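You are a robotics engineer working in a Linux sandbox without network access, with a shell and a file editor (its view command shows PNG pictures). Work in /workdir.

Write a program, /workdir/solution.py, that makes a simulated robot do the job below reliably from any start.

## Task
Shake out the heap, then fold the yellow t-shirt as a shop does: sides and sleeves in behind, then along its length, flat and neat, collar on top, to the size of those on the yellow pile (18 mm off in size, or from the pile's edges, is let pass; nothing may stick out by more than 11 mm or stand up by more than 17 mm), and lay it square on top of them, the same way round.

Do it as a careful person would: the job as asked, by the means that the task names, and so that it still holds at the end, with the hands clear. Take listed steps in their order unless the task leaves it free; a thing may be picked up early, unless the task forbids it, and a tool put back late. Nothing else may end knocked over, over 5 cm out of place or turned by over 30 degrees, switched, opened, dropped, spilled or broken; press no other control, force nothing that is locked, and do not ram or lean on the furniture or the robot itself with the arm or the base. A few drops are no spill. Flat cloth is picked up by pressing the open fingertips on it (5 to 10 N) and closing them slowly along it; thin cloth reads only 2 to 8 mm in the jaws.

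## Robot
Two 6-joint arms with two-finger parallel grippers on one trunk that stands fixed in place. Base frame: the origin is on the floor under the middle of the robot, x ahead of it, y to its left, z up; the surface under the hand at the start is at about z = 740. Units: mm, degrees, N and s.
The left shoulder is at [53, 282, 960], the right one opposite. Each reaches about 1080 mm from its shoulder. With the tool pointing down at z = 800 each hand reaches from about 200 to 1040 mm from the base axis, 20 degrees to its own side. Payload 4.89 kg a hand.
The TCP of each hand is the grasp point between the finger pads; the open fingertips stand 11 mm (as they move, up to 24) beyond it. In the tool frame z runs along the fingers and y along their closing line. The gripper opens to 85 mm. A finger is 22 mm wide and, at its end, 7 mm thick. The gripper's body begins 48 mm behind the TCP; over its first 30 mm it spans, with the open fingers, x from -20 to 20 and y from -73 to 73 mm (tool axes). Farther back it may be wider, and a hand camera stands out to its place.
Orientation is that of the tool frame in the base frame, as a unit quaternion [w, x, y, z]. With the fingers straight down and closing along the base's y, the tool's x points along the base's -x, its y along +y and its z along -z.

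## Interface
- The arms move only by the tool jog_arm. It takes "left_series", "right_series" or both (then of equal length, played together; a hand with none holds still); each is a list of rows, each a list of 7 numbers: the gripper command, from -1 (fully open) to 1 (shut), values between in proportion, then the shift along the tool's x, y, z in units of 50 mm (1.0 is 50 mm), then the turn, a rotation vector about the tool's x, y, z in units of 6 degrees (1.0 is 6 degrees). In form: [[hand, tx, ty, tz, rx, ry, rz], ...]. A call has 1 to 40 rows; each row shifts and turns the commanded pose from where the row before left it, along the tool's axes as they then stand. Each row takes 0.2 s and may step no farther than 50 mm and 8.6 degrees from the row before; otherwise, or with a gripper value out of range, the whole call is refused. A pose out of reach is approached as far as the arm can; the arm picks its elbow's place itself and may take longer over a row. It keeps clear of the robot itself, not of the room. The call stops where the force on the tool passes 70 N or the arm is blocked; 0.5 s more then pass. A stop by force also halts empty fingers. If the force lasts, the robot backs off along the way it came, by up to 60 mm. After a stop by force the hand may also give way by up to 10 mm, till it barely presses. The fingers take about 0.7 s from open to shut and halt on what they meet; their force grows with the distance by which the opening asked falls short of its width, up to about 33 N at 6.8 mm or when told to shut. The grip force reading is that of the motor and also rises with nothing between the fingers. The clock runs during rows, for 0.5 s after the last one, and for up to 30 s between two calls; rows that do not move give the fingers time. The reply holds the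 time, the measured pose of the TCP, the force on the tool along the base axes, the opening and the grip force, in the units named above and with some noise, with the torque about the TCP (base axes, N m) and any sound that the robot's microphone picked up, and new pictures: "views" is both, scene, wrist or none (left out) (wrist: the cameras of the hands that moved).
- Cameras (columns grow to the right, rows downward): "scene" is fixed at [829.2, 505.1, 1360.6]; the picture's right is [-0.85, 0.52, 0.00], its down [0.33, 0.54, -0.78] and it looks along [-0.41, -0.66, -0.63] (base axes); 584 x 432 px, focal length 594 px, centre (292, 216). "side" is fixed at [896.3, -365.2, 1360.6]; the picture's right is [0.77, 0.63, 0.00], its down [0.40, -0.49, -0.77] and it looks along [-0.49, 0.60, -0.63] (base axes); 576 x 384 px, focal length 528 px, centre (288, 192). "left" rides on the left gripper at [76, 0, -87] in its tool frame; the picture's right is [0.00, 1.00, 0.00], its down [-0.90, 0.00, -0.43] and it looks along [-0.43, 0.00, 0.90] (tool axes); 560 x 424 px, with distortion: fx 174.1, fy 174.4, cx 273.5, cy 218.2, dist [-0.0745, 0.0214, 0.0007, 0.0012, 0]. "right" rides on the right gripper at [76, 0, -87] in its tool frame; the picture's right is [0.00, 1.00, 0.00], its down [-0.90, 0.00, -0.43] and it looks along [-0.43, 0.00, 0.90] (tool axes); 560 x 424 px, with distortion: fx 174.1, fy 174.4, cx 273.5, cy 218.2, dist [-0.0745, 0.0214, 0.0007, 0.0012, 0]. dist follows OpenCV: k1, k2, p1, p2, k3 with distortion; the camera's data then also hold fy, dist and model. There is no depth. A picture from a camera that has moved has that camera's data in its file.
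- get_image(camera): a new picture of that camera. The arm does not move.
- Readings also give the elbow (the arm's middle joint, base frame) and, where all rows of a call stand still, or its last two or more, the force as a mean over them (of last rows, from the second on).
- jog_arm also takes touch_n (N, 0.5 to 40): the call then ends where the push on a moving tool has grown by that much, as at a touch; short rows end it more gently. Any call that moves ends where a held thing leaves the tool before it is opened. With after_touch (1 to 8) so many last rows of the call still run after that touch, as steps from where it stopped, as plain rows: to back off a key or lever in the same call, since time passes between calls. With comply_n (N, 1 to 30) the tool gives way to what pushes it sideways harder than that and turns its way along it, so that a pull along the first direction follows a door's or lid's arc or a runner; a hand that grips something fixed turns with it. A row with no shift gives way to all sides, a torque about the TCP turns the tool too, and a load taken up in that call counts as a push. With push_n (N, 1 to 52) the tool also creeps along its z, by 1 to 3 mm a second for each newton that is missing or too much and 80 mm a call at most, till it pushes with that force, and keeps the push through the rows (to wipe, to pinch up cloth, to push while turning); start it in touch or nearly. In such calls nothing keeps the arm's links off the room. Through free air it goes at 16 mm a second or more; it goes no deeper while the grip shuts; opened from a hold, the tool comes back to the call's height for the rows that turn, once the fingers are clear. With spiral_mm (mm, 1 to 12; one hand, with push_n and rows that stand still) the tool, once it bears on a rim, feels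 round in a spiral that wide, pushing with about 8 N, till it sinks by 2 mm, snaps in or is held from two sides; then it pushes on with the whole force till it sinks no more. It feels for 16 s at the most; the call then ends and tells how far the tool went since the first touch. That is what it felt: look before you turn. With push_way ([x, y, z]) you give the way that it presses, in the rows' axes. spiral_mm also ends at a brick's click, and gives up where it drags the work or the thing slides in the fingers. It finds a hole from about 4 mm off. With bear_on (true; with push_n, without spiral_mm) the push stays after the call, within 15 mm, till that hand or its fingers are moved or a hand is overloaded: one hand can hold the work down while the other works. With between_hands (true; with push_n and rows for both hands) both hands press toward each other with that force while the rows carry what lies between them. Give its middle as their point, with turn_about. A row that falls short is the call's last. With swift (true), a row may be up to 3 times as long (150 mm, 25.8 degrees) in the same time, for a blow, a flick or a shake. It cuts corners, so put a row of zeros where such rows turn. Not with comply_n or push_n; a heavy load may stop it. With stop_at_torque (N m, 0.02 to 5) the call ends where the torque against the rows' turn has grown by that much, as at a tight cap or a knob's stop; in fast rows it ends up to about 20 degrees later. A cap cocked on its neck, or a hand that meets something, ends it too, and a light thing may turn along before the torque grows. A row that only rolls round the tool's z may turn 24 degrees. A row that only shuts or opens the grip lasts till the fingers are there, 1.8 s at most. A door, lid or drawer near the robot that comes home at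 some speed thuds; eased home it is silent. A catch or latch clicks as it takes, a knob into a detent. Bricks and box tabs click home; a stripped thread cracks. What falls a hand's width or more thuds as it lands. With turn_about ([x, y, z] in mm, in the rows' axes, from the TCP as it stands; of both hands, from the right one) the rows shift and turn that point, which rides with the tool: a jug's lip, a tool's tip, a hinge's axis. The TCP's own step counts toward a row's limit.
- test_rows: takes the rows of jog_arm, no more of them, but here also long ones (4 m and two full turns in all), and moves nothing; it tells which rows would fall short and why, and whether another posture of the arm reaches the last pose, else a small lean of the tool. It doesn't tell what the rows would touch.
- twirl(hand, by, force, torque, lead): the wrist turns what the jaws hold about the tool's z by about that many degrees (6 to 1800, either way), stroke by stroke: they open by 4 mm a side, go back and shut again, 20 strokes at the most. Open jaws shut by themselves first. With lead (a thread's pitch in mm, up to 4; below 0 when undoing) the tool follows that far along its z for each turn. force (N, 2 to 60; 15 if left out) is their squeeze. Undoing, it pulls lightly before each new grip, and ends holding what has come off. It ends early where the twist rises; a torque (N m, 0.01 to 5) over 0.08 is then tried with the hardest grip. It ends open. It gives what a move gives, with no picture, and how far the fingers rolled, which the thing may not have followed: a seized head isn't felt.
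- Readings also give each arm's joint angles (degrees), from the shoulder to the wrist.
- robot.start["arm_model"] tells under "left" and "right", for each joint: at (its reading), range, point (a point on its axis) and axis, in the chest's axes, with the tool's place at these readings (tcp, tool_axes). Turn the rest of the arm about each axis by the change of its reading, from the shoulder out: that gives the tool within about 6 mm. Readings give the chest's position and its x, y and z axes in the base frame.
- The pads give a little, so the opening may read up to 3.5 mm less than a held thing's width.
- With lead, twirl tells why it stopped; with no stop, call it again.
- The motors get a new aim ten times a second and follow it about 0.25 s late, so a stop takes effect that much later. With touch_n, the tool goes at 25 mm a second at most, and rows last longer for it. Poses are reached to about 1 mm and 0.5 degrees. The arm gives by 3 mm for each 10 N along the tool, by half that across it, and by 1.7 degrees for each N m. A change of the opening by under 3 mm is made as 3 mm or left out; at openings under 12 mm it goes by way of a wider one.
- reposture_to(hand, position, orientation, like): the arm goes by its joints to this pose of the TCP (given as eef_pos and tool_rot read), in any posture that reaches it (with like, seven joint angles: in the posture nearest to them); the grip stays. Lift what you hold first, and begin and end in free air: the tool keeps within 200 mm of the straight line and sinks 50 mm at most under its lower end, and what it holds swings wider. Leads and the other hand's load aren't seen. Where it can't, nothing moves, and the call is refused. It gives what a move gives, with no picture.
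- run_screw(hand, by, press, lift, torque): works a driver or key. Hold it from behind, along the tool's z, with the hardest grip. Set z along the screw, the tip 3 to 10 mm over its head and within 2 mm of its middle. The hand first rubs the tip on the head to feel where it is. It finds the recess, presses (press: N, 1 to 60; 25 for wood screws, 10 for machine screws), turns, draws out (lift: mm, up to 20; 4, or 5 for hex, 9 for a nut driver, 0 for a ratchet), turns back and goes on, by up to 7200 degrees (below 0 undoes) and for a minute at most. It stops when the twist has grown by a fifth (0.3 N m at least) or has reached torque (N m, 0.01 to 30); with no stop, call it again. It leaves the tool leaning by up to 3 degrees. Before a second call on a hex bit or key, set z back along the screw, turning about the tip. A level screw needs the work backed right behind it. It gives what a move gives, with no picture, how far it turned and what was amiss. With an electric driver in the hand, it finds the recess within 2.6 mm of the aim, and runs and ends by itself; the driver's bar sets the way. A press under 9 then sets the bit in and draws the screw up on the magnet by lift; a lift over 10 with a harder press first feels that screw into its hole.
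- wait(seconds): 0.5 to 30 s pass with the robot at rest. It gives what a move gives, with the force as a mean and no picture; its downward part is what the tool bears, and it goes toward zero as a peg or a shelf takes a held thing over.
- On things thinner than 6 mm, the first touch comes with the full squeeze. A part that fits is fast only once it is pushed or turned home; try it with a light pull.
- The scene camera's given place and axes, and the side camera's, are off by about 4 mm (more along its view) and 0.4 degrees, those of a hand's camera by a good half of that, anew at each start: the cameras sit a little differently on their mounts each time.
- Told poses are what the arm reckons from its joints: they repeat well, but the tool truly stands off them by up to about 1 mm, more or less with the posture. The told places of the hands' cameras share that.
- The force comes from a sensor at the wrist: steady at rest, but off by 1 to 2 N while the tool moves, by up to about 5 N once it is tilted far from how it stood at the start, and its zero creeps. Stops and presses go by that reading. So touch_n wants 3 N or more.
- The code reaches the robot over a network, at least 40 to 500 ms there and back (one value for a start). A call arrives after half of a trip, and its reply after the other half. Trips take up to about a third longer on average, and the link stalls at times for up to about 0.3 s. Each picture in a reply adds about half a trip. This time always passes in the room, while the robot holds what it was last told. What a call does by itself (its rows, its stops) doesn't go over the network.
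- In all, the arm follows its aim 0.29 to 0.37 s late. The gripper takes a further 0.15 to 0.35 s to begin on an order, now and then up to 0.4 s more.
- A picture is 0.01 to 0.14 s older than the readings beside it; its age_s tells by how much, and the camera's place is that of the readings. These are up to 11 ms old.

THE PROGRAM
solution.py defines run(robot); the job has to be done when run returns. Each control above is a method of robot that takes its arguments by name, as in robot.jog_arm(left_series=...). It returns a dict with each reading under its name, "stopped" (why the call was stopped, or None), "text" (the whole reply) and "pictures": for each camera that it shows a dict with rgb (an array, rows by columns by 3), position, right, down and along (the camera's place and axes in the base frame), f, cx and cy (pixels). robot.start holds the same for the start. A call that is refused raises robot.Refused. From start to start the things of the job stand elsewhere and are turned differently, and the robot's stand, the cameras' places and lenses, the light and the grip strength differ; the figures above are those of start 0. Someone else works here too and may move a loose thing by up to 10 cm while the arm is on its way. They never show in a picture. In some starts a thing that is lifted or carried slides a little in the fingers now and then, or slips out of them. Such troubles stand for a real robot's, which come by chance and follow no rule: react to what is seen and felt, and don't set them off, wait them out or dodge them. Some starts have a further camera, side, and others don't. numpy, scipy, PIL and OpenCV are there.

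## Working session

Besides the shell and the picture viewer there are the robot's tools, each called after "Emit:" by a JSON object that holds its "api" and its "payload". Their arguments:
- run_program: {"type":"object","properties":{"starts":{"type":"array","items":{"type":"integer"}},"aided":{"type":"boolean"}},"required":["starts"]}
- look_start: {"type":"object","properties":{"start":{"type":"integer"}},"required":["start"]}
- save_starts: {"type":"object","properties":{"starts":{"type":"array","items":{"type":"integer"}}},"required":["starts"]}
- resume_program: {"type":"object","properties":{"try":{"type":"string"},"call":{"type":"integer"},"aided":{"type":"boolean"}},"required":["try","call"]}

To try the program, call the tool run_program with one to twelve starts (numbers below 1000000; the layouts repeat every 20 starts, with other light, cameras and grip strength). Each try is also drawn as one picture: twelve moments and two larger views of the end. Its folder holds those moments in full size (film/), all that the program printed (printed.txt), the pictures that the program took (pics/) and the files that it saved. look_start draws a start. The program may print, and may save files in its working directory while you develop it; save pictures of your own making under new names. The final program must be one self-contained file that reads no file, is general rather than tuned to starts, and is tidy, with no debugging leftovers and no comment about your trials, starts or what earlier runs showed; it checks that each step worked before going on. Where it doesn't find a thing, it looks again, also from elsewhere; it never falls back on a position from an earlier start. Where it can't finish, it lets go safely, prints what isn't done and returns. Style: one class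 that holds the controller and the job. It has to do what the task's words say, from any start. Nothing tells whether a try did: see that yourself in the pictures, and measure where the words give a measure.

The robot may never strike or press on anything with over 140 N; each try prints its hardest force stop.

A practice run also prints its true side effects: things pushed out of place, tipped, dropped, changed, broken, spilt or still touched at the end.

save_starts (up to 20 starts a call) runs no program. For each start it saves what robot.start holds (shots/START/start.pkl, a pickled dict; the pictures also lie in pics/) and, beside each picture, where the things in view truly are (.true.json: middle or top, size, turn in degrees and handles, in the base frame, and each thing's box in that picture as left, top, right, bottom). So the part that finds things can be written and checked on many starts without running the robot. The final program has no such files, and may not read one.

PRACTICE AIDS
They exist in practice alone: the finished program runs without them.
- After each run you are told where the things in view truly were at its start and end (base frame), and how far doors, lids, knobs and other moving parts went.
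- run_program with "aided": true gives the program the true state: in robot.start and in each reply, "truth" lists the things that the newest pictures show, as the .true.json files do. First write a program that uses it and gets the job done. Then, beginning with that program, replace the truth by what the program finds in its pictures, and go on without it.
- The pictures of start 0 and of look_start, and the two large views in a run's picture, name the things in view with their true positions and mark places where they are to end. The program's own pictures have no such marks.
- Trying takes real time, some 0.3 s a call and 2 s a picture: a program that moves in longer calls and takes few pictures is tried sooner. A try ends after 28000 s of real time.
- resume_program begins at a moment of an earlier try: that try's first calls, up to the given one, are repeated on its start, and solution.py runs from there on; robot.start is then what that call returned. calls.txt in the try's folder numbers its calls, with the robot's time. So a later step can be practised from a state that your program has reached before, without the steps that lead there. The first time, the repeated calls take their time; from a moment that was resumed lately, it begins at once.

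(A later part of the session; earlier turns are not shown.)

```bash
cd /workdir && sed -n 420,891p src/main.py
```

```text
    def shirt_in(self, views):
        """The outline of the loose shirt and of the print on it, or None."""
        filled, yellow, blue = self.agreed(views)
        for part in blobs(filled & ~self.tray):
            if (part & yellow).sum() > 0.4 * part.sum():
                return SimpleNamespace(mask=part, points=GRID[part], blue=part & blue)
        return None

    def find_shirt(self):
        """Look for the loose shirt with both hands, from other places if need be."""
        for ahead, aside, up in ((0, 0, 0), (-140, 0, 40), (100, 60, 0), (0, -300, 40)):
            views = self.look({h: pose((630 + ahead, self.lane + aside + 140 * SIDE[h]), 370 + up) for h in HANDS})
            shirt = self.shirt_in(views)
            if shirt:
                return shirt
        raise RuntimeError("the shirt is not in sight")

    def look_at_folded(self, middle, height):
        """Look from over two opposite corners, so that thick edges show at their true places."""
        views = self.look({h: pose(middle + [70 + 100 * SIDE[h], 130 * SIDE[h]], height) for h in HANDS}, 12.0)
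        return self.shirt_in(views) or self.find_shirt()

    def find_pile(self):
        """Find the tray, then measure the top shirt on it and tell its collar end by the print."""
        for x, y in ((600, -250), (480, -330), (720, -330), (600, -50)):
            views = self.look({"left": pose((600, y + 480), 360), "right": pose((x, y), 360)}, 14.0)
            filled, yellow, blue = self.agreed(views[1:])
            for part in blobs(filled):
                middle, size, _ = cv2.minAreaRect(GRID[part].astype(np.float32))
                boxy = part.sum() * CELL**2 > 0.85 * size[0] * size[1]
                if boxy and 180 < min(size) and max(size) < 350 and (part & blue).sum() > 0.15 * part.sum():
                    self.tray = cv2.dilate(part.astype(np.uint8), np.ones((9, 9), np.uint8)) > 0
                    self.clear = float(np.clip(GRID[part][:, 1].max() + 45, -80, 20))
                    self.lane = float(np.clip(self.clear + 240, 185, 230))
                    self.pile = self.measure_pile(np.array(middle))
                    return
        raise RuntimeError("the pile is not in sight")

    def measure_pile(self, middle):
        """Seen from across the pile, each edge of the top shirt hides the one below it."""
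        views = []
        for offset in ((-20, -90), (120, -90), (120, 90), (-20, 90)):
            views += self.look({"right": pose(middle + offset, 190)}, 38.0)
        filled, yellow, blue = self.agreed(views)
        cloth = GRID[yellow & self.tray]
        if len(cloth) < 3000:
            raise RuntimeError("the pile is not in sight")
        hull = cv2.convexHull(np.rint((cloth[:, ::-1] - CORNER[::-1]) / CELL).astype(np.int32))
        top = cv2.fillConvexPoly(np.zeros(filled.shape, np.uint8), hull, 1)
        logo = GRID[blue & (cv2.erode(top, np.ones((9, 9), np.uint8)) > 0)]
        pile = fit_rectangle(GRID[top > 0], heading(GRID[top > 0].mean(0) - logo.mean(0)))
        # The rounded edges lie in shade and are not seen as yellow.
        pile.middle += 3 * direction(pile.turn)
        pile.length += 10
        pile.width += 4
        return pile

    @staticmethod
    def find_body(shirt):
        """Where the body of an open shirt fits the outline best: hem, direction to the collar, fit (0 to 1)."""
        across, along = np.meshgrid(np.arange(-216.0, 217, 8), np.arange(-40.0, 441, 8))
        margin = np.minimum(BODY_WIDTH / 2 - abs(across), along)
        inside = margin > 6
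        outside = (margin < -6) & (along < ARMPIT - 40)
        rim = inside & (margin < 50) & (along < ARMPIT)
        weight = (0.5 * inside / inside.sum() + 0.5 * rim / rim.sum() - outside / outside.sum()).astype(np.float32)
        middle = shirt.points.mean(0)
        steps = np.arange(-400.0, 401, 8)
        best = None
        for turn in range(0, 360, 3):
            up = direction(turn)
            patch = sample(shirt.mask, middle + steps[:, None, None] * up + steps[None, :, None] * left_of(up))
            score = cv2.matchTemplate(patch.astype(np.float32), weight, cv2.TM_CCORR)
            row, column = np.unravel_index(score.argmax(), score.shape)
            if best is None or score.max() > best.fit:
                hem = middle + (steps[row] + 40) * up + (steps[column] + 216) * left_of(up)
                best = SimpleNamespace(fit=float(score.max()), hem=hem, up=up)
        best.face_up = shirt.blue.sum() * CELL**2 > 1500
        return best

    @staticmethod
    def find_sides(shirt, body):
        """The hem corner and the sleeve tip of each side, the nearer side first; None where tucked away."""
        angle_at = lambda point: 360 * (np.linalg.norm(shirt.points - point, axis=1) < 70).sum() * CELL**2 / (np.pi * 70**2)
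        top = shirt.points[(shirt.points - body.hem) @ body.up > ARMPIT + 20]
        sides = []
        for outward in sorted((left_of(body.up), -left_of(body.up)), key=lambda way: way[0]):
            due = body.hem + BODY_WIDTH / 2 * outward
            near = shirt.points[np.linalg.norm(shirt.points - due, axis=1) < 150]
            corner = outermost(near, unit(outward - body.up), 3.0) if len(near) else None
            sleeve = outermost(top, outward) if len(top) else None
            if corner is not None and (np.linalg.norm(corner - due) > 40 or angle_at(corner) > 128):
                corner = None
            if sleeve is not None and ((sleeve - body.hem) @ outward < 198 or angle_at(sleeve) > 145):
                sleeve = None
            sides.append((corner, sleeve))
        return sides

    @staticmethod
    def measure_flat(shirt, body):
        """The axis, collar, hem and width of a shirt that lies open, and how far it is from straight."""
        points, ahead = shirt.points, -body.up
        hull = cv2.approxPolyDP(cv2.convexHull(points.astype(np.float32)), 2.0, True)[:, 0]
        chords = [(a, b) for a, b in zip(hull, np.roll(hull, 1, axis=0))
                  if np.linalg.norm(a - b) > 70 and (body.hem - (a + b) / 2) @ ahead > BODY_LENGTH - 130]
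        if not chords:
            return None
        collar = np.mean(min(chords, key=lambda c: abs(unit(c[0] - c[1]) @ ahead)), axis=0)
        hem = (points @ ahead).max()
        low, high = (edges(points, ahead, hem - back - 60, hem - back) for back in (170, 50))
        slant = heading(ahead) + np.degrees((high - low).mean() / 120)
        waist = (hem - 140) * ahead + (low + high).mean() / 2 * left_of(ahead)
        ahead = unit(waist - collar)
        across = collar @ left_of(ahead)
        lengths = [-edges(points, left_of(ahead), across + side - 20, across + side + 20)[0] - collar @ ahead
                   for side in (-130, 0, 130)]
        out = (points - collar) @ left_of(ahead)
        return SimpleNamespace(collar=collar, ahead=ahead, lengths=np.array(lengths), widths=np.ptp([low, high], axis=1),
                               slant=(slant - heading(ahead) + 180) % 360 - 180,
                               sleeves=np.array([(side * out > BODY_WIDTH / 2 + 8).sum() * CELL**2 for side in (1, -1)]))

    # ---- shaking out ----

    def can_pinch(self, spots, aside=None):
        upright = all(np.linalg.norm(in_reach(h, p)[4:] - p[4:]) < 14 for h, p in spots.items())
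        turnable = all(abs(in_reach(h, p)[3] - p[3]) < 15 for h, p in spots.items())
        return upright and turnable and self.room_along(self.approach(spots, aside)) > 12

    @staticmethod
    def parked(hand):
        return {hand: pose((560, 440) if hand == "left" else (520, -300), 300)}

    def take_tip(self, shirt, ways, hands, keep_other=False):
        """Pinch the end of the cloth that lies farthest along the first direction that a hand can take."""
        for way in ways:
            for hand in hands:
                roll = (heading(way) + 90 + 40 * SIDE[hand]) % 180 - 90 - 40 * SIDE[hand]
                spots = {hand: pose(outermost(shirt.points, way) - 15 * way, 0, roll)}
                aside = None if keep_other else self.parked(OTHER[hand])
                if self.can_pinch(spots, aside):
                    self.pinch(spots, width=46, aside=aside)
                    return hand
        raise RuntimeError("the shirt is out of reach")

    def trail(self, hand, end):
        """Shake the shirt by one hand and draw it out, so that its lowest corner ends up farthest behind."""
        roll = self.aim[hand][3]
        self.move({**self.shifted([hand], up=160), **self.parked(OTHER[hand])}, {hand: pose((450, 130), 590, roll)})
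        self.shake([hand])
        self.move({hand: pose((335, 130), 555, roll)}, {hand: pose(end, 30, roll)})

    @staticmethod
    def ways_behind(shirt, end):
        far = shirt.points[np.linalg.norm(shirt.points - end, axis=1).argmax()]
        return [direction(heading(far - end) + off) for off in (0, 25, -25, 50, -50)]

    def take_by_far_corners(self, shirt):
        """Whatever state the shirt is in, get two corners that lie far apart and lay it out by them."""
        middle = shirt.points.mean(0)
        ways = sorted((direction(a) for a in range(0, 360, 20)), key=lambda w: -((shirt.points - middle) @ w).max())
        hand = self.take_tip(shirt, ways, HANDS)
        end = np.array([860.0, 130.0])
        self.trail(hand, end)
        self.release([hand], self.shifted([hand], up=120))
        shirt = self.find_shirt()
        self.take_tip(shirt, self.ways_behind(shirt, end), ["right"])
        end = np.array([890.0, self.lane - 225])
        self.trail("right", end)
        shirt = self.shirt_in(self.look({"left": pose((560, 190), 300)}))
        if not shirt:
            raise RuntimeError("the shirt is not in sight")
        self.take_tip(shirt, self.ways_behind(shirt, end), ["left"], keep_other=True)
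        return self.lay_wide()

    def lifts(self, start, height):
        """Ways to lift what both hands hold at these poses till it hangs in front of the robot."""
        middle = (start["left"] + start["right"])[:2] / 2
        between = (start["left"] - start["right"])[:2]
        span, turn = np.linalg.norm(between), (heading(between) + 90) % 360 - 180
        leans = np.array([-SIDE[h] * start[h][4:] @ between / span for h in HANDS])
        goal = np.array([500.0, self.lane])
        for lag, rise in ((2.0, 0.6), (1.0, 0.6), (0.5, 1.0), (0.5, 1.6)):
            yield [{h: start[h] + [0, 0, 60, 0, 0, 0] for h in HANDS}] + [
                pair(middle + share * (goal - middle), 70 + share**rise * 310, span, turn * (1 - share**lag), 0,
                     (1 - share**2) * leans) for share in (0.33, 0.67, 1.0)] + [pair(goal, height, span)]

    def take_pair(self, shirt, points, bites=(22, 22), scoop=None):
        """Pinch two corners of the cloth (the left hand's first), if the hands can. With scoop (the way
        into the cloth) the fingers take up the very edge, which leaves no crease."""
        along = unit(points[0] - points[1])
        turn = (heading(along) + 90) % 360 - 180
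        bite, width, tilt, mode = self.grip_variant() if scoop is not None else (0, 40, 0, "")
        places = {}
        for h, point, b in zip(HANDS, points, bites):
            into = unit(shirt.points[np.linalg.norm(shirt.points - point, axis=1) < 50].mean(0) - point)
            places[h] = point + (b * into if scoop is None else (bite - width / 2) * scoop + 20 * (into @ along) * along)
            if mode == "across" and h == self.hem_hand:
                places[h] = point + 7 * scoop + 24 * np.sign(into @ along) * along
        dip = 0 if scoop is None else tilt * scoop
        for leans in ((0, 0), (0, 20), (20, 0), (20, 20), (0, -20), (0, 35)):
            spots = {h: pose(places[h], 0, turn - 90 * SIDE[h], dip - SIDE[h] * lean * along) for h, lean in zip(HANDS, leans)}
            if self.can_pinch(spots) and any(self.room_along(self.approach(spots) + legs) > 10 for legs in self.lifts(spots, 380)):
                sweep = None if scoop is None or mode == "both" else dict.fromkeys(HANDS, scoop)
                if mode == "across":
                    h = self.hem_hand
                    spots[h][3] += 90 * SIDE[h]
                    spots[h][4:] -= dip
                    sweep[h] = 0.02 * scoop
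                    TWIST[h] = 90 * SIDE[h]
                self.pinch(spots, width, sweep)
                return True
        return False

    def grip_variant(self):
        return 30, 36, 6, ""

    def lift_pair(self, height, widest):
        """Lift what both hands hold, stretch it and shake it."""
        self.move(*self.roomy(self.lifts(self.aim, height)))
        self.stretch(min(widest - self.span(), 130))
        self.shake(HANDS)

    def lay_wide(self):
        """Lay the shirt out by two corners that lie far apart; returns where they end up."""
        self.lift_pair(380, 540)
        self.lay(340, (770, self.lane))
        return [self.aim[h][:2] - [40, 0] for h in HANDS]

    def take_side(self, shirt, corner, sleeve, flip, scoop=False, bite=22):
        """Lay the shirt out sideways by a hem corner and its sleeve, if the hands can take them.
        With flip it turns over."""
        inward = direction(heading(corner - sleeve) - 90)
        way = np.sign((shirt.points.mean(0) - corner) @ inward)
        order = 1 if (way > 0) == flip else -1
        self.hem_hand = HANDS[::order][0]
        if not self.take_pair(shirt, (corner, sleeve)[::order], (bite, 22)[::order], way * inward if scoop else None):
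            return False
        self.lift_pair(550, SIDE_SPAN)
        if order > 0:
            self.lay(490, (FOLD_X + 190, self.clear + 305), 13)
        else:
            self.lay(490, (FOLD_X + 190, self.clear + 10 + self.span() / 2), -11)
        return True

    def take_by_trailing_corner(self, shirt, ends):
        """From a shirt laid out by far corners, take the corner that trails and its neighbour."""
        tip = outermost(shirt.points, np.array([-1.0, 0.0]))
        ends = [outermost(shirt.points[np.linalg.norm(shirt.points - e, axis=1) < 120], unit([0.5, SIDE[h]]))
                for h, e in zip(HANDS, ends)]
        end = min(ends, key=lambda e: np.linalg.norm(e - tip))
        if (ends[0] + ends[1])[0] / 2 - tip[0] > 280:
            return self.take_side(shirt, end, tip, flip=True, bite=12)
        return self.take_side(shirt, tip, end, flip=True)

    def take_by_side(self, shirt, body, sides, flip):
        """Lay an open shirt out anew by a side that shows whole."""
        return any(self.take_side(shirt, corner, sleeve, flip=flip, scoop=body.fit > 0.82)
                   for corner, sleeve in sides if corner is not None and sleeve is not None)

    def take_by_sleeves(self, shirt, sides):
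        """Let the shirt hang from both sleeves, so that the hem falls free."""
        tips = [sleeve for _, sleeve in sides if sleeve is not None]
        tips.sort(key=lambda tip: -tip[1])
        return len(tips) == 2 and any(self.take_pair(shirt, tips[::order]) for order in (1, -1)) and self.lay_wide()

    def lies_ready(self, body, flat, lenience):
        """Face down, flat and straight, with both sleeves spread, where the hands can fold it."""
        if not flat or body.face_up or body.fit < 0.9 - 0.02 * lenience:
            return False
        middle = flat.collar + BODY_LENGTH / 2 * flat.ahead
        return (abs(flat.ahead[0]) < 0.25 and abs(middle[0] - FOLD_X) < 50 and abs(middle[1] - self.clear - 240) < 50
                and flat.lengths.min() > BODY_LENGTH - 32 - 6 * lenience and np.ptp(flat.lengths) < 32 + 6 * lenience
                and flat.widths.min() > BODY_WIDTH - 30 - 5 * lenience and abs(flat.slant) < 7 + lenience
                and flat.sleeves.min() > 4000 - 700 * lenience)

    def shake_out(self):
        """Work the shirt, step by step, from whatever state it is in till it lies ready to be folded."""
        ends, lays = None, []
        for step in range(24):
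            shirt = self.find_shirt()
            body = self.find_body(shirt)
            if body.fit > (0.62 if lays else 0.72):
                flat = self.measure_flat(shirt, body)
                if self.lies_ready(body, flat, step // 6):
                    return shirt, flat
                sides = self.find_sides(shirt, body)
                for flip in self.flips(body, flat, lays):
                    if self.take_by_side(shirt, body, sides, flip):
                        ends, lays = None, lays + [flip]
                        break
                else:
                    ends = lays != ["sleeves"] * 2 and self.take_by_sleeves(shirt, sides)
                    lays = [lay for lay in lays if lay == "sleeves"][:2 - len(lays)] + ["sleeves"] if ends else []
                    ends = ends or self.take_by_far_corners(shirt)
            elif ends and self.take_by_trailing_corner(shirt, ends):
                ends, lays = None, [True]
            else:
                ends, lays = self.take_by_far_corners(shirt), []
        raise RuntimeError("the shirt would not lie flat")

    def flips(self, body, flat, lays):
        sideways = [lay for lay in lays if lay != "sleeves"]
        if body.fit < 0.72 or len(sideways) >= 3:
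            return ()
        if not sideways:
            return (not body.face_up, body.face_up)
        return (True,) if body.face_up else (False, True)

    # ---- folding ----

    def arch(self, goals, height, tilt, more_lean):
        """The legs that carry pinched points over to the goals, the fingers turning to point back,
        and two more that draw the fingers out beyond."""
        legs = [{} for _ in range(10)]
        for h, goal in goals.items():
            start = self.aim[h]
            way = goal - start[:2]
            onward = unit(way)
            lean = start[4:] @ left_of(onward) * left_of(onward)
            swing = more_lean * unit(goals[OTHER[h]] - goal) - tilt * onward
            for leg, angle in zip(legs, np.linspace(0, np.pi, 9)[1:]):
                up = 0.39 * np.linalg.norm(way) * np.sin(angle) + height * min(1, 2 * angle / np.pi)
                leg[h] = pose(start[:2] + way * (1 - np.cos(angle)) / 2, up, start[3], lean + swing * angle / np.pi)
            legs[8][h] = legs[7][h] + np.r_[24 * onward, 12, 0, 0, 0]
            legs[9][h] = legs[7][h] + np.r_[36 * onward, 100, 0, 0, 0]
        return legs

    def fold_over(self, goals, height, tilt):
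        """Carry the pinched edge over to the goals and let go."""
        legs = self.roomy((self.arch(goals, height, tilt - less, lean)
                           for less, lean in ((0, 0), (0, 10), (15, 10), (30, 10), (40, 15))), 20)
        self.move(*legs[:8], step=35)
        self.release(HANDS, *legs[8:], width=26, step=30)

    def fold_side(self, shirt, flat, side):
        """Fold a side in, by its sleeve and its hem corner."""
        outward = side * left_of(flat.ahead)
        along, out = (shirt.points - flat.collar) @ flat.ahead, (shirt.points - flat.collar) @ outward
        sleeve = outermost(shirt.points[(along > 90) & (along < 165)], outward, 5.0) - 12 * outward
        hem = flat.lengths[1 + side]
        corner = flat.collar + (hem - 24) * flat.ahead + (out[abs(along - hem + 28) < 12].max() - 13) * outward
        turn = heading(outward * np.sign(outward[0]))
        points = dict(zip(HANDS, sorted((sleeve, corner), key=lambda p: -p[1])))
        self.pinch({h: pose(points[h], 0, turn - 90 * SIDE[h], -6 * outward) for h in HANDS}, 35, dict.fromkeys(HANDS, -outward))
        goals = {}
        for h in HANDS:
            held = self.aim[h][:2]
            beyond = 2 if points[h] is sleeve else 22
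            goals[h] = held - outward * (2 * ((held - flat.collar) @ outward - self.pile.width / 2) + beyond)
        self.fold_over(goals, 20, 50)

    def side_errors(self, shirt, flat):
        """How far the right and the left edge lie outside the pile's width, from the chest to the hem."""
        at = flat.collar @ flat.ahead
        found = np.array([edges(shirt.points, flat.ahead, at + s - 12, at + s + 12) for s in (60, 140, 240, 330, 415)])
        return ((found - flat.collar @ left_of(flat.ahead)) * [-1, 1] - self.pile.width / 2).T

    def fold_sides(self, shirt, flat):
        middle = flat.collar + BODY_LENGTH / 2 * flat.ahead
        self.fold_side(shirt, flat, 1)
        shirt = self.find_shirt()
        self.side_errors(shirt, flat)
        self.fold_side(shirt, flat, -1)
        shirt = self.look_at_folded(middle, 330)
        self.side_errors(shirt, flat)
        return shirt

    def end_points(self, shirt, ahead, inset):
        """Two points on the end of the folded shirt, this far in from its sides: the left one first."""
        end = (shirt.points @ ahead).max()
        right, left = edges(shirt.points, ahead, end - 60, end - 25)
        return [across * left_of(ahead) - edges(shirt.points, left_of(ahead), across - 10, across + 10)[0] * ahead
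                for across in (left - inset, right + inset)]

    def pinch_end(self, points, ahead, rolls, bite, tilt=0.0):
        """Scoop up all the layers at two points of an end (for the left and the right hand)."""
        width = bite + 6
        apart = unit(points[0] - points[1])
        for lean in (10, 15, 20):
            spots = {h: pose(point - (bite - width / 2) * ahead, 0, roll, -tilt * ahead - SIDE[h] * lean * apart)
                     for h, point, roll in zip(HANDS, points, rolls)}
            if self.room_along(self.approach(spots)) > 25:
                break
        self.pinch(spots, width, dict.fromkeys(HANDS, -ahead))

    def fold_length(self, shirt, ahead):
        """Bring the hem over to the shoulders, with the left hand at the farther corner."""
        collar = np.percentile(shirt.points @ ahead, 0.1)
        middle = edges(shirt.points, ahead, collar + 50, collar + 200).mean() * left_of(ahead)
        away = left_of(ahead) * np.sign(left_of(ahead)[0])
        self.pinch_end(sorted(self.end_points(shirt, ahead, 28), key=lambda p: -p[0]), ahead, [heading(away)] * 2, 40, 9)
        along = 2 * (collar + self.pile.length + 9) - np.mean([self.aim[h][:2] @ ahead for h in HANDS])
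        self.fold_over({h: along * ahead + middle + SIDE[h] * self.span() / 2 * away for h in HANDS}, 24, 30)
        return middle + (collar + self.pile.length / 2) * ahead

    # ---- stacking ----

    def measure_packet(self, middle, ahead):
        shirt = self.look_at_folded(middle, 250)
        packet = fit_rectangle(shirt.points, heading(ahead))
        packet.grips = self.end_points(shirt, direction(packet.turn), 27)
        return packet

    def stack(self, packet):
        """Take the folded shirt by its fold, let it hang and lay it on the pile, collar on top."""
        ahead = direction(packet.turn)
        self.pinch_end(packet.grips, ahead, [packet.turn - 90 * SIDE[h] for h in HANDS], 36, tilt=6)
        span = self.span()
        held = (self.aim["left"] + self.aim["right"])[:2] / 2
        off_middle = (held - packet.middle) @ left_of(ahead)
        hanging = held - 100 * ahead
        lift = ((held - 10 * ahead, 55, 1), (held - 90 * ahead, 185, 1), (hanging, 290, 1),
                ((hanging + [600, 60]) / 2, 310, 0.5), ((600, 60), 310, 0))
        self.move(*self.roomy(([pair(place, up, span, share * packet.turn, 0, (12 + share * lean,) * 2)
                                for place, up, share in lift] for lean in (0, 6, 13, 20)), 22), step=35)
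        pile, way = self.pile, direction(self.pile.turn)
        end = 14 - packet.length / 2
        steps = ((225, 300, 0.6), (212, 255, 0.6), (160, 203, 0.6), (50, 98, 0.8), (0, 60, 1), (-25, 90, 1), (-28, 150, 0.5))
        legs = self.roomy(([pair(pile.middle + (end + max(along, -back)) * way + off_middle * left_of(way), up,
                                 span + 20 * (along < 0), pile.turn, share * pitch, leans) for along, up, share in steps]
                           for pitch, leans, back in ((22, (15, 10), 28), (15, (25, 10), 28), (10, (30, 5), 12), (0, (30, 0), 0))), 25)
        self.move(legs[0], step=40, settle=2)
        self.move(*legs[1:5], step=25)
        self.release(HANDS, *legs[5:], step=25)

    # ---- the job ----

    def let_go(self):
        """Put down what is still held, on the clear part of the table, and raise the open hands."""
        self.take_up_poses()
        TWIST.update(left=0, right=0)
        held = [h for h in self.holding if self.state[h + "_width"] >= 0.6]
        self.holding = set()
        empty = [h for h in HANDS if h not in held]
        if empty:
            self.release(empty, {h: self.aim[h] + [0, 0, max(0, 130 - self.aim[h][2]), 0, 0, 0] for h in empty})
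        if len(held) == 2:
            self.move(pair((520, self.lane), max(self.aim["left"][2], 200), self.span()),
                      pair((740, self.lane), 40, self.span()))
        elif held:
            hand = held[0]
            self.move({**self.parked(OTHER[hand]), hand: pose((520, 160), max(self.aim[hand][2], 300), self.aim[hand][3])},
                      {hand: pose((740, 200), 40, self.aim[hand][3])})
        if held:
            self.release(held, self.shifted(held, up=120))

    def attempt(self):
        if not self.pile:
            self.find_pile()
        shirt, flat = self.shake_out()
        middle = self.fold_length(self.fold_sides(shirt, flat), flat.ahead)
        self.stack(self.measure_packet(middle, flat.ahead))
        self.move(self.parked("left"))
        self.measure_pile(self.pile.middle)

    def work(self):
        """Do the job; after a setback let go safely and begin again from how the shirt then lies."""
        for _ in range(6):
            try:
                return self.attempt()
            except (RuntimeError, self.robot.Refused) as setback:
                print(f"Setback: {setback}.")
            try:
                self.let_go()
            except (RuntimeError, self.robot.Refused) as setback:
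                print(f"Setback while letting go: {setback}.")
        print("Not done: the shirt does not lie folded on the pile.")


def run(robot):
    ShirtFolder(robot).work()
```

```bash
cd /workdir && cat tools/grips.py; echo ------; cat tools/lays.py; echo -----; cat tools/steps.sh; echo ----; cat tools/seq.py; echo ----; cat tools/ends.py; echo; echo ----; cat tools/tops.py
```

```text
import re,sys,ast,numpy as np
for r in sys.argv[1:]:
    L=open(f'runs/{r}/log.txt').read().split('\n'); tr=None
    for i,l in enumerate(L):
        if '< find_shirt' in l and "{'own" in l: tr=ast.literal_eval(l[l.index("{'own"):])
        if '< find_body' in l: body=ast.literal_eval(l[l.index('{'):])
        if '> take_side' in l and '< pinch' in L[i+1] and 'scoop' in l:
            a=ast.literal_eval(l[l.index('[['):l.index(']]')+2]); c,s=np.array(a)
            m=re.search(r'w (\S+) (\S+) aim (\[.*?\]) (\[.*?\])',L[i+1]); W=[float(m[1]),float(m[2])]; A=np.array([ast.literal_eval(m[3]),ast.literal_eval(m[4])])
            m2=re.search(r'w (\S+) (\S+) aim',L[i+2]); W2=[float(m2[1]),float(m2[2])] if m2 else [0,0]
            k=np.linalg.norm(A[:,:2]-c,axis=1).argmin(); oc=np.array(tr['own_corners'])
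            tc=oc[np.linalg.norm(oc[:2,:2]-c,axis=1).argmin()]; ts=oc[2+np.linalg.norm(oc[2:,:2]-s,axis=1).argmin()]
            up=np.array(body['up']); inw=np.array([-up[1],up[0]]); inw*=np.sign((np.array(body['hem'])-c)@inw)
            rel=lambda p,q:'(%3.0f,%3.0f)'%((p[:2]-q[:2])@inw,(p[:2]-q[:2])@up)
            nxt=[x for x in L[i:] if '< find_shirt' in x]; nf=[x for x in L[i:] if '< measure_flat {' in x]
            if not nxt or not nf: continue
            t2=ast.literal_eval(nxt[0][nxt[0].index("{'own"):]); f=ast.literal_eval(nf[0][nf[0].index('{'):])
            print(r[-7:],'LR'[k],'flip' if "flip': True" in l else 'same','S' if "scoop': True" in l else '-','UP' if body['face_up'] else 'dn','seen-true',rel(c,tc),'z',tc[2]-740,'grip-true',rel(A[k],tc),'w',W[k],W2[k],'| sleeve',rel(A[1-k],ts),'w',W[1-k],W2[1-k],'| open',tr['lies_open'],'->',t2['lies_open'],'z',t2['top_z']-740,[int(v) for v in f['lengths']])
------
import re,sys,numpy as np,ast
for r in sys.argv[1:]:
    print('--',r); cur=''
    for l in open(f'runs/{r}/log.txt'):
        m=re.search(r'c(\d+)\] < (pinch|stretch) None w (\S+) (\S+) aim (\[.*?\]) (\[.*?\])',l)
        t=re.search(r'c(\d+)\] > take_(\w+)',l)
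        if t: cur=f"c{t[1]} {t[2][-8:]}{' S' if 'scoop'+chr(39)+': True' in l else ''}"
        if m and 'corners' not in cur:
            a,b=np.array(ast.literal_eval(m[5])),np.array(ast.literal_eval(m[6])); cur+=f' {np.linalg.norm(a-b):.0f}'
        if '< find_shirt' in l and 'top_z' in l: tr=ast.literal_eval(l[l.index("{'own"):]); cur+=f" z{tr['top_z']-740:.0f} open{tr['lies_open']}"
        if '< find_body' in l: b=ast.literal_eval(l[l.index('{'):]); cur+=f" fit{b['fit']} {'UP' if b['face_up'] else 'dn'}"
        if '< measure_flat {' in l:
            f=ast.literal_eval(l[l.index('{'):]); i=lambda v:[int(x) for x in v]
            print('  ',cur,'L',i(f['lengths']),'W',i(f['widths']),'sl',round(f['slant']),'slv',[round(x/1000,1) for x in f.get('sleeves',[])],'hd',round(np.degrees(np.arctan2(f['ahead'][1],f['ahead'][0]))),i(f['collar']))
-----
for r in "$@"; do echo "--$r $(grep -E "variant|> take|> fold|STOP|> let_go|> stack|> untuck|> mend|DONE" runs/$r/log.txt | sed -E "s/\[t=[0-9]+ c([0-9]+)\] > /\1:/; s/take_by_//; s/\[\[.*\]\]//; s/\[\]//; s/'//g; s/\{flip: (.)[a-z]+, scoop: (.)[a-z]+\}/\1\2/; s/(DONE t=[0-9]+).*/\1/" | cut -c1-110| tr -s ' \n' ' ')"; done
----
"""usage: seq.py out tile_px first last run...  : one row per run of the top-down two-hand views"""
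import sys,glob,os; sys.path.insert(0,'/workdir/tools')
from geo import *
def top(l,r,px,B):
    B=dict(B,res=(B['y1']-B['y0'])/px)
    cl,cr=load(l),load(r); a,b=ortho(cl,z=746,**B),ortho(cr,z=746,**B)
    mid=int((B['y1']-(cl['position'][1]+cr['position'][1])/2)/B['res']); b[:,:mid]=a[:,:mid]
    return b[:,:,::-1].copy()
def pairs(run):
    return [(l,l.replace('_left','_right')) for l in sorted(glob.glob(f'{run}/pics/*_left.png')) if os.path.exists(l.replace('_left','_right'))][2:]
if __name__=='__main__':
    out,px,first,last=sys.argv[1],int(sys.argv[2]),int(sys.argv[3]),int(sys.argv[4])
    B=dict(x0=310,x1=930,y0=-140,y1=520); rows=[]
    for run in sys.argv[5:]:
        ims=[]
        for l,r in pairs('runs/'+run)[first:last or None]:
            im=top(l,r,px,B); t=run.split('start')[1]+':'+os.path.basename(l)[:3]
            cv2.putText(im,t,(3,14),0,0.45,(0,0,0),3); cv2.putText(im,t,(3,14),0,0.45,(255,255,255),1); ims.append(im)
        if ims: rows.append(np.hstack(ims))
    W=max(r.shape[1] for r in rows)
    cv2.imwrite(out,np.vstack([np.pad(r,((0,2),(0,W-r.shape[1]),(0,0))) for r in rows]))
----
"""usage: ends.py out run... : scene crop of the end, and top-down wrist views of the packet and the pile"""
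import sys,glob,re,ast; sys.path.insert(0,'/workdir/tools')
from geo import *
rows=[]
for r in sys.argv[2:]:
    d='runs/'+r; log=open(d+'/log.txt').read()
    m=re.findall(r"< measure_pile (\{.*\})",log); p=ast.literal_eval(m[0]); c=np.array(p['middle'])
    film=cv2.imread(sorted(glob.glob(d+'/film/*.png'))[-1])
    cam=load(d+'/pics/000_scene.png') if glob.glob(d+'/pics/000_scene.png') else load(f"shots/{int(r.split('start')[1])%20}/pics/000_scene.png")
    ray=np.r_[c,790]-np.array(cam['position']); z=ray@cam['along']; k=film.shape[1]/cam['rgb'].shape[1]
    u,v=k*(cam['f']*(ray@cam['right'])/z+cam['cx']),k*(cam['f']*(ray@cam['down'])/z+cam['cy']); h=k*cam['f']*200/z
    M=np.array([[150/h,0,150-u*150/h],[0,150/h,150-v*150/h]]); ims=[cv2.warpAffine(film,M,(300,300),flags=cv2.INTER_CUBIC)]
    cv2.putText(ims[0],r,(3,14),0,0.5,(255,255,255),1)
    B=dict(x0=c[0]-180,x1=c[0]+180,y0=c[1]-180,y1=c[1]+180,res=1.2)
    pics=[q for q in sorted(glob.glob(d+'/pics/*_right.png'))]
    near=[q for q in pics[6:] if np.linalg.norm(np.array(load(q)['position'])[:2]-c)<200]
    for q in near[:4]:
        im=ortho(load(q),z=805,**B)[:300,:300,::-1].copy()
        t=np.radians(p['turn']); a=np.array([np.cos(t),np.sin(t)]); l=np.array([-a[1],a[0]])
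        P=[c+sa*122*a+sl*107.5*l for sa,sl in ((1,1),(1,-1),(-1,-1),(-1,1))]
        cv2.polylines(im,[np.array([[(B['y1']-q[1])/1.2,(B['x1']-q[0])/1.2] for q in P],np.int32)],True,(255,255,255),1); ims.append(im)
    while len(ims)<5: ims.append(ims[0]*0)
    rows.append(np.hstack(ims))
cv2.imwrite(sys.argv[1],np.vstack(rows))

----
"""usage: tops.py out cols px run:pic ...   stitched top-down views of chosen looks"""
import sys; sys.path.insert(0,'/workdir/tools')
from seq import *
out,cols,px=sys.argv[1],int(sys.argv[2]),int(sys.argv[3]); B=dict(x0=310,x1=930,y0=-140,y1=520); ims=[]
for a in sys.argv[4:]:
    if a.startswith('B='): v=[float(x) for x in a[2:].split(',')]; B=dict(x0=v[0],x1=v[1],y0=v[2],y1=v[3]); continue
    r,n=a.split(':'); l=f'runs/{r}/pics/{int(n):03d}_left.png'; im=top(l,l.replace('_left','_right'),px,B)
    cv2.putText(im,a,(3,14),0,0.45,(0,0,0),3); cv2.putText(im,a,(3,14),0,0.45,(255,255,255),1); ims.append(im)
H=max(i.shape[0] for i in ims); ims=[np.pad(i,((0,H-i.shape[0]),(0,px-i.shape[1]),(0,0))) if i.shape[1]<=px else i[:,:px] for i in ims]
while len(ims)%cols: ims.append(ims[0]*0)
cv2.imwrite(out,np.vstack([np.hstack(ims[i:i+cols]) for i in range(0,len(ims),cols)]))
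```

```bash
cd /workdir && cp src/main.py dev/main_v5.py && cat src/main.py src/debug.py > solution.py && python3 -c "import ast;ast.parse(open('solution.py').read())"
```

```text
(no output)
```

Emit:
{"api": "run_program", "payload": {"starts": [40,41,42,43,44,45,46,47,49,51,53,58], "aided": true}}

```text
start 40: the program ran to its end; ended at 452 s after 124 calls; force stops 1, the hardest at 70 N; side effects: none; picture: runs/022_start40/film.png
truly, at the start (base frame, mm): yellow t-shirt middle [477.0, 110.0, 775.0], its own corners (two of the hem, then the upper outer ends) [[396.0, 115.0, 742.0], [472.0, 133.0, 741.0], [494.0, 12.0, 741.0], [416.0, 183.0, 744.0]], the middle of its top edge [568.0, 57.0, 741.0], 17% lying open; folded yellow t-shirt middle [452.0, -319.0, 775.0], turned -102.0 degrees; folded yellow t-shirt middle [462.0, -322.0, 754.0], turned -105.0 degrees; t-shirt tray middle [458.0, -317.0, 746.0], turned -103.0 degrees
truly, at the end (base frame, mm): yellow t-shirt middle [431.0, -318.0, 800.0], its own corners (two of the hem, then the upper outer ends) [[511.0, -284.0, 811.0], [506.0, -411.0, 788.0], [472.0, -278.0, 810.0], [455.0, -373.0, 814.0]], the middle of its top edge [552.0, -358.0, 788.0], 27% lying open
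Setback: a move ended early (stopped in row 6 (right hand): the arm was blocked (arm near the robot's body); the commanded pose is now the measured one).
Setback: a hand pinched nothing.
Setback: a hand pinched nothing.
Setback: a hand pinched nothing.
Setback: a hand pinched nothing.
CAP dev cap

start 41: the program ran to its end; ended at 388 s after 103 calls; force stops 0; side effects: none; picture: runs/022_start41/film.png
truly, at the start (base frame, mm): yellow t-shirt middle [477.0, 60.0, 775.0], its own corners (two of the hem, then the upper outer ends) [[396.0, 65.0, 742.0], [472.0, 83.0, 741.0], [494.0, -38.0, 741.0], [416.0, 133.0, 744.0]], the middle of its top edge [568.0, 7.0, 741.0], 17% lying open; folded yellow t-shirt middle [464.0, -292.0, 775.0], turned -114.0 degrees; folded yellow t-shirt middle [474.0, -288.0, 754.0], turned -116.0 degrees; t-shirt tray middle [470.0, -292.0, 746.0], turned -115.0 degrees
truly, at the end (base frame, mm): yellow t-shirt middle [440.0, -276.0, 798.0], its own corners (two of the hem, then the upper outer ends) [[547.0, -281.0, 791.0], [500.0, -371.0, 789.0], [499.0, -241.0, 804.0], [463.0, -322.0, 797.0]], the middle of its top edge [566.0, -323.0, 787.0], 28% lying open; folded yellow t-shirt middle [461.0, -291.0, 775.0], turned -114.0 degrees; folded yellow t-shirt middle [471.0, -287.0, 754.0], turned -116.0 degrees; t-shirt tray middle [470.0, -292.0, 746.0], turned -115.0 degrees

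start 42: the program ran to its end; ended at 451 s after 123 calls; force stops 0; side effects: none; picture: runs/022_start42/film.png
truly, at the start (base frame, mm): yellow t-shirt middle [609.0, 140.0, 775.0], its own corners (two of the hem, then the upper outer ends) [[690.0, 135.0, 742.0], [614.0, 117.0, 741.0], [592.0, 238.0, 741.0], [670.0, 67.0, 744.0]], the middle of its top edge [518.0, 193.0, 741.0], 17% lying open; folded yellow t-shirt middle [607.0, -213.0, 775.0], turned -110.0 degrees; folded yellow t-shirt middle [617.0, -211.0, 754.0], turned -112.0 degrees; t-shirt tray middle [613.0, -212.0, 746.0], turned -111.0 degrees
truly, at the end (base frame, mm): yellow t-shirt middle [625.0, 103.0, 755.0], its own corners (two of the hem, then the upper outer ends) [[566.0, 126.0, 750.0], [378.0, -7.0, 746.0], [450.0, 167.0, 750.0], [905.0, 148.0, 756.0]], the middle of its top edge [639.0, 127.0, 761.0], 37% lying open; folded yellow t-shirt middle [607.0, -213.0, 775.0], turned -110.0 degrees; folded yellow t-shirt middle [617.0, -211.0, 754.0], turned -112.0 degrees; t-shirt tray middle [613.0, -212.0, 746.0], turned -111.0 degrees
CAP dev cap

start 43: the program ran to its end; ended at 451 s after 118 calls; force stops 0; side effects: free tee is still touched; picture: runs/022_start43/film.png
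truly, at the start (base frame, mm): yellow t-shirt middle [609.0, 40.0, 775.0], its own corners (two of the hem, then the upper outer ends) [[690.0, 35.0, 742.0], [614.0, 17.0, 741.0], [592.0, 138.0, 741.0], [670.0, -33.0, 744.0]], the middle of its top edge [518.0, 93.0, 741.0], 17% lying open; folded yellow t-shirt middle [591.0, -295.0, 775.0], turned -111.0 degrees; folded yellow t-shirt middle [601.0, -293.0, 754.0], turned -113.0 degrees; t-shirt tray middle [598.0, -295.0, 746.0], turned -112.0 degrees
truly, at the end (base frame, mm): yellow t-shirt middle [629.0, 174.0, 746.0], its own corners (two of the hem, then the upper outer ends) [[441.0, 404.0, 742.0], [770.0, 411.0, 755.0], [868.0, 33.0, 758.0], [372.0, 79.0, 741.0]], the middle of its top edge [618.0, -27.0, 742.0], 89% lying open; folded yellow t-shirt middle [601.0, -293.0, 754.0], turned -113.0 degrees; t-shirt tray middle [598.0, -295.0, 746.0], turned -112.0 degrees; folded yellow t-shirt middle [591.0, -295.0, 775.0], turned -111.0 degrees
CAP dev cap

start 44: the program ran to its end; ended at 387 s after 111 calls; force stops 0; side effects: none; picture: runs/022_start44/film.png
truly, at the start (base frame, mm): yellow t-shirt middle [577.0, 60.0, 775.0], its own corners (two of the hem, then the upper outer ends) [[496.0, 65.0, 742.0], [572.0, 83.0, 741.0], [594.0, -38.0, 741.0], [516.0, 133.0, 744.0]], the middle of its top edge [668.0, 7.0, 741.0], 17% lying open; folded yellow t-shirt middle [563.0, -413.0, 775.0], turned -83.0 degrees; folded yellow t-shirt middle [576.0, -403.0, 754.0], turned -86.0 degrees; t-shirt tray middle [569.0, -409.0, 746.0], turned -85.0 degrees
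truly, at the end (base frame, mm): yellow t-shirt middle [541.0, -415.0, 800.0], its own corners (two of the hem, then the upper outer ends) [[617.0, -372.0, 795.0], [621.0, -483.0, 789.0], [607.0, -386.0, 788.0], [595.0, -455.0, 810.0]], the middle of its top edge [678.0, -399.0, 787.0], 30% lying open; folded yellow t-shirt middle [563.0, -413.0, 775.0], turned -83.0 degrees; folded yellow t-shirt middle [576.0, -403.0, 754.0], turned -86.0 degrees; t-shirt tray middle [569.0, -409.0, 746.0], turned -85.0 degrees

start 45: the program ran to its end; ended at 453 s after 126 calls; force stops 0; side effects: free tee is still touched; picture: runs/022_start45/film.png
truly, at the start (base frame, mm): yellow t-shirt middle [577.0, 160.0, 775.0], its own corners (two of the hem, then the upper outer ends) [[496.0, 165.0, 742.0], [572.0, 183.0, 741.0], [594.0, 62.0, 741.0], [516.0, 233.0, 744.0]], the middle of its top edge [668.0, 107.0, 741.0], 17% lying open; folded yellow t-shirt middle [536.0, -289.0, 775.0], turned -80.0 degrees; folded yellow t-shirt middle [547.0, -277.0, 754.0], turned -83.0 degrees; t-shirt tray middle [541.0, -286.0, 746.0], turned -81.0 degrees
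truly, at the end (base frame, mm): yellow t-shirt middle [628.0, 159.0, 744.0], its own corners (two of the hem, then the upper outer ends) [[780.0, -85.0, 750.0], [471.0, -98.0, 746.0], [350.0, 272.0, 742.0], [858.0, 302.0, 750.0]], the middle of its top edge [624.0, 372.0, 742.0], 94% lying open; folded yellow t-shirt middle [547.0, -277.0, 754.0], turned -83.0 degrees; t-shirt tray middle [541.0, -286.0, 746.0], turned -81.0 degrees; folded yellow t-shirt middle [536.0, -289.0, 775.0], turned -80.0 degrees
CAP dev cap

start 46: the program ran to its end; ended at 432 s after 115 calls; force stops 0; side effects: none; picture: runs/022_start46/film.png
truly, at the start (base frame, mm): yellow t-shirt middle [577.0, 60.0, 775.0], its own corners (two of the hem, then the upper outer ends) [[496.0, 65.0, 742.0], [572.0, 83.0, 741.0], [594.0, -38.0, 741.0], [516.0, 133.0, 744.0]], the middle of its top edge [668.0, 7.0, 741.0], 17% lying open; folded yellow t-shirt middle [562.0, -319.0, 775.0], turned -69.0 degrees; folded yellow t-shirt middle [571.0, -308.0, 754.0], turned -71.0 degrees; t-shirt tray middle [566.0, -315.0, 746.0], turned -70.0 degrees
truly, at the end (base frame, mm): yellow t-shirt middle [542.0, -329.0, 798.0], its own corners (two of the hem, then the upper outer ends) [[613.0, -246.0, 787.0], [644.0, -336.0, 792.0], [579.0, -284.0, 794.0], [601.0, -356.0, 810.0]], the middle of its top edge [661.0, -275.0, 787.0], 28% lying open; folded yellow t-shirt middle [562.0, -319.0, 775.0], turned -69.0 degrees; folded yellow t-shirt middle [571.0, -308.0, 754.0], turned -71.0 degrees; t-shirt tray middle [566.0, -315.0, 746.0], turned -70.0 degrees

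start 47: the program ran to its end; ended at 451 s after 111 calls; force stops 0; side effects: free tee is still touched; picture: runs/022_start47/film.png
truly, at the start (base frame, mm): yellow t-shirt middle [509.0, 40.0, 775.0], its own corners (two of the hem, then the upper outer ends) [[590.0, 35.0, 742.0], [514.0, 17.0, 741.0], [492.0, 138.0, 741.0], [570.0, -33.0, 744.0]], the middle of its top edge [418.0, 93.0, 741.0], 17% lying open; folded yellow t-shirt middle [487.0, -304.0, 775.0], turned -105.0 degrees; folded yellow t-shirt middle [497.0, -305.0, 754.0], turned -108.0 degrees; t-shirt tray middle [493.0, -303.0, 746.0], turned -107.0 degrees
truly, at the end (base frame, mm): yellow t-shirt middle [661.0, 195.0, 746.0], its own corners (two of the hem, then the upper outer ends) [[433.0, 20.0, 743.0], [449.0, 355.0, 741.0], [768.0, 431.0, 750.0], [764.0, -79.0, 741.0]], the middle of its top edge [693.0, 204.0, 746.0], 73% lying open; folded yellow t-shirt middle [497.0, -305.0, 754.0], turned -108.0 degrees; t-shirt tray middle [493.0, -303.0, 746.0], turned -107.0 degrees; folded yellow t-shirt middle [487.0, -304.0, 775.0], turned -105.0 degrees
Setback: a move ended early (out of reach).
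CAP dev cap

start 49: the program ran to its end; ended at 452 s after 122 calls; force stops 0; side effects: free tee is still touched; picture: runs/022_start49/film.png
truly, at the start (base frame, mm): yellow t-shirt middle [527.0, 60.0, 775.0], its own corners (two of the hem, then the upper outer ends) [[446.0, 65.0, 742.0], [522.0, 83.0, 741.0], [544.0, -38.0, 741.0], [466.0, 133.0, 744.0]], the middle of its top edge [618.0, 7.0, 741.0], 17% lying open; folded yellow t-shirt middle [512.0, -320.0, 775.0], turned -102.0 degrees; folded yellow t-shirt middle [522.0, -323.0, 754.0], turned -104.0 degrees; t-shirt tray middle [518.0, -319.0, 746.0], turned -103.0 degrees
truly, at the end (base frame, mm): yellow t-shirt middle [759.0, 18.0, 757.0], its own corners (two of the hem, then the upper outer ends) [[515.0, 92.0, 751.0], [600.0, 91.0, 769.0], [888.0, -36.0, 757.0], [685.0, 98.0, 751.0]], the middle of its top edge [912.0, -17.0, 786.0], 26% lying open; folded yellow t-shirt middle [522.0, -323.0, 754.0], turned -104.0 degrees; t-shirt tray middle [518.0, -319.0, 746.0], turned -103.0 degrees; folded yellow t-shirt middle [512.0, -320.0, 775.0], turned -102.0 degrees
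CAP dev cap

start 51: the program ran to its end; ended at 435 s after 117 calls; force stops 0; side effects: none; picture: runs/022_start51/film.png
truly, at the start (base frame, mm): yellow t-shirt middle [459.0, 40.0, 775.0], its own corners (two of the hem, then the upper outer ends) [[540.0, 36.0, 742.0], [464.0, 17.0, 741.0], [442.0, 138.0, 741.0], [520.0, -33.0, 744.0]], the middle of its top edge [368.0, 93.0, 741.0], 17% lying open; folded yellow t-shirt middle [436.0, -336.0, 775.0], turned -74.0 degrees; folded yellow t-shirt middle [446.0, -323.0, 754.0], turned -77.0 degrees; t-shirt tray middle [440.0, -332.0, 746.0], turned -75.0 degrees
truly, at the end (base frame, mm): yellow t-shirt middle [416.0, -345.0, 800.0], its own corners (two of the hem, then the upper outer ends) [[476.0, -264.0, 797.0], [519.0, -376.0, 788.0], [475.0, -309.0, 791.0], [461.0, -386.0, 810.0]], the middle of its top edge [543.0, -307.0, 787.0], 28% lying open; folded yellow t-shirt middle [433.0, -337.0, 775.0], turned -74.0 degrees; folded yellow t-shirt middle [443.0, -324.0, 754.0], turned -77.0 degrees; t-shirt tray middle [440.0, -332.0, 746.0], turned -75.0 degrees

start 53: the program ran to its end; ended at 450 s after 113 calls; force stops 0; side effects: free tee is still touched; picture: runs/022_start53/film.png
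truly, at the start (base frame, mm): yellow t-shirt middle [559.0, 140.0, 775.0], its own corners (two of the hem, then the upper outer ends) [[640.0, 135.0, 742.0], [564.0, 117.0, 741.0], [542.0, 238.0, 741.0], [620.0, 67.0, 744.0]], the middle of its top edge [468.0, 193.0, 741.0], 17% lying open; folded yellow t-shirt middle [562.0, -200.0, 775.0], turned -98.0 degrees; folded yellow t-shirt middle [571.0, -204.0, 754.0], turned -101.0 degrees; t-shirt tray middle [567.0, -198.0, 746.0], turned -99.0 degrees
truly, at the end (base frame, mm): yellow t-shirt middle [503.0, 237.0, 1096.0], its own corners (two of the hem, then the upper outer ends) [[499.0, 40.0, 1287.0], [508.0, -27.0, 999.0], [512.0, 287.0, 799.0], [502.0, 400.0, 1302.0]], the middle of its top edge [525.0, 402.0, 1041.0], 9% lying open
CAP dev cap

start 58: the program ran to its end; ended at 453 s after 118 calls; force stops 0; side effects: none; picture: runs/022_start58/film.png
truly, at the start (base frame, mm): yellow t-shirt middle [527.0, 160.0, 775.0], its own corners (two of the hem, then the upper outer ends) [[446.0, 165.0, 742.0], [522.0, 183.0, 741.0], [544.0, 62.0, 741.0], [466.0, 233.0, 744.0]], the middle of its top edge [618.0, 107.0, 741.0], 17% lying open; folded yellow t-shirt middle [517.0, -236.0, 775.0], turned -80.0 degrees; folded yellow t-shirt middle [528.0, -224.0, 754.0], turned -82.0 degrees; t-shirt tray middle [522.0, -233.0, 746.0], turned -81.0 degrees
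truly, at the end (base frame, mm): yellow t-shirt middle [620.0, 194.0, 744.0], its own corners (two of the hem, then the upper outer ends) [[810.0, 404.0, 758.0], [904.0, 128.0, 753.0], [550.0, 26.0, 741.0], [426.0, 407.0, 747.0]], the middle of its top edge [410.0, 134.0, 742.0], 91% lying open
Setback: a move ended early (out of reach).
CAP dev cap
```

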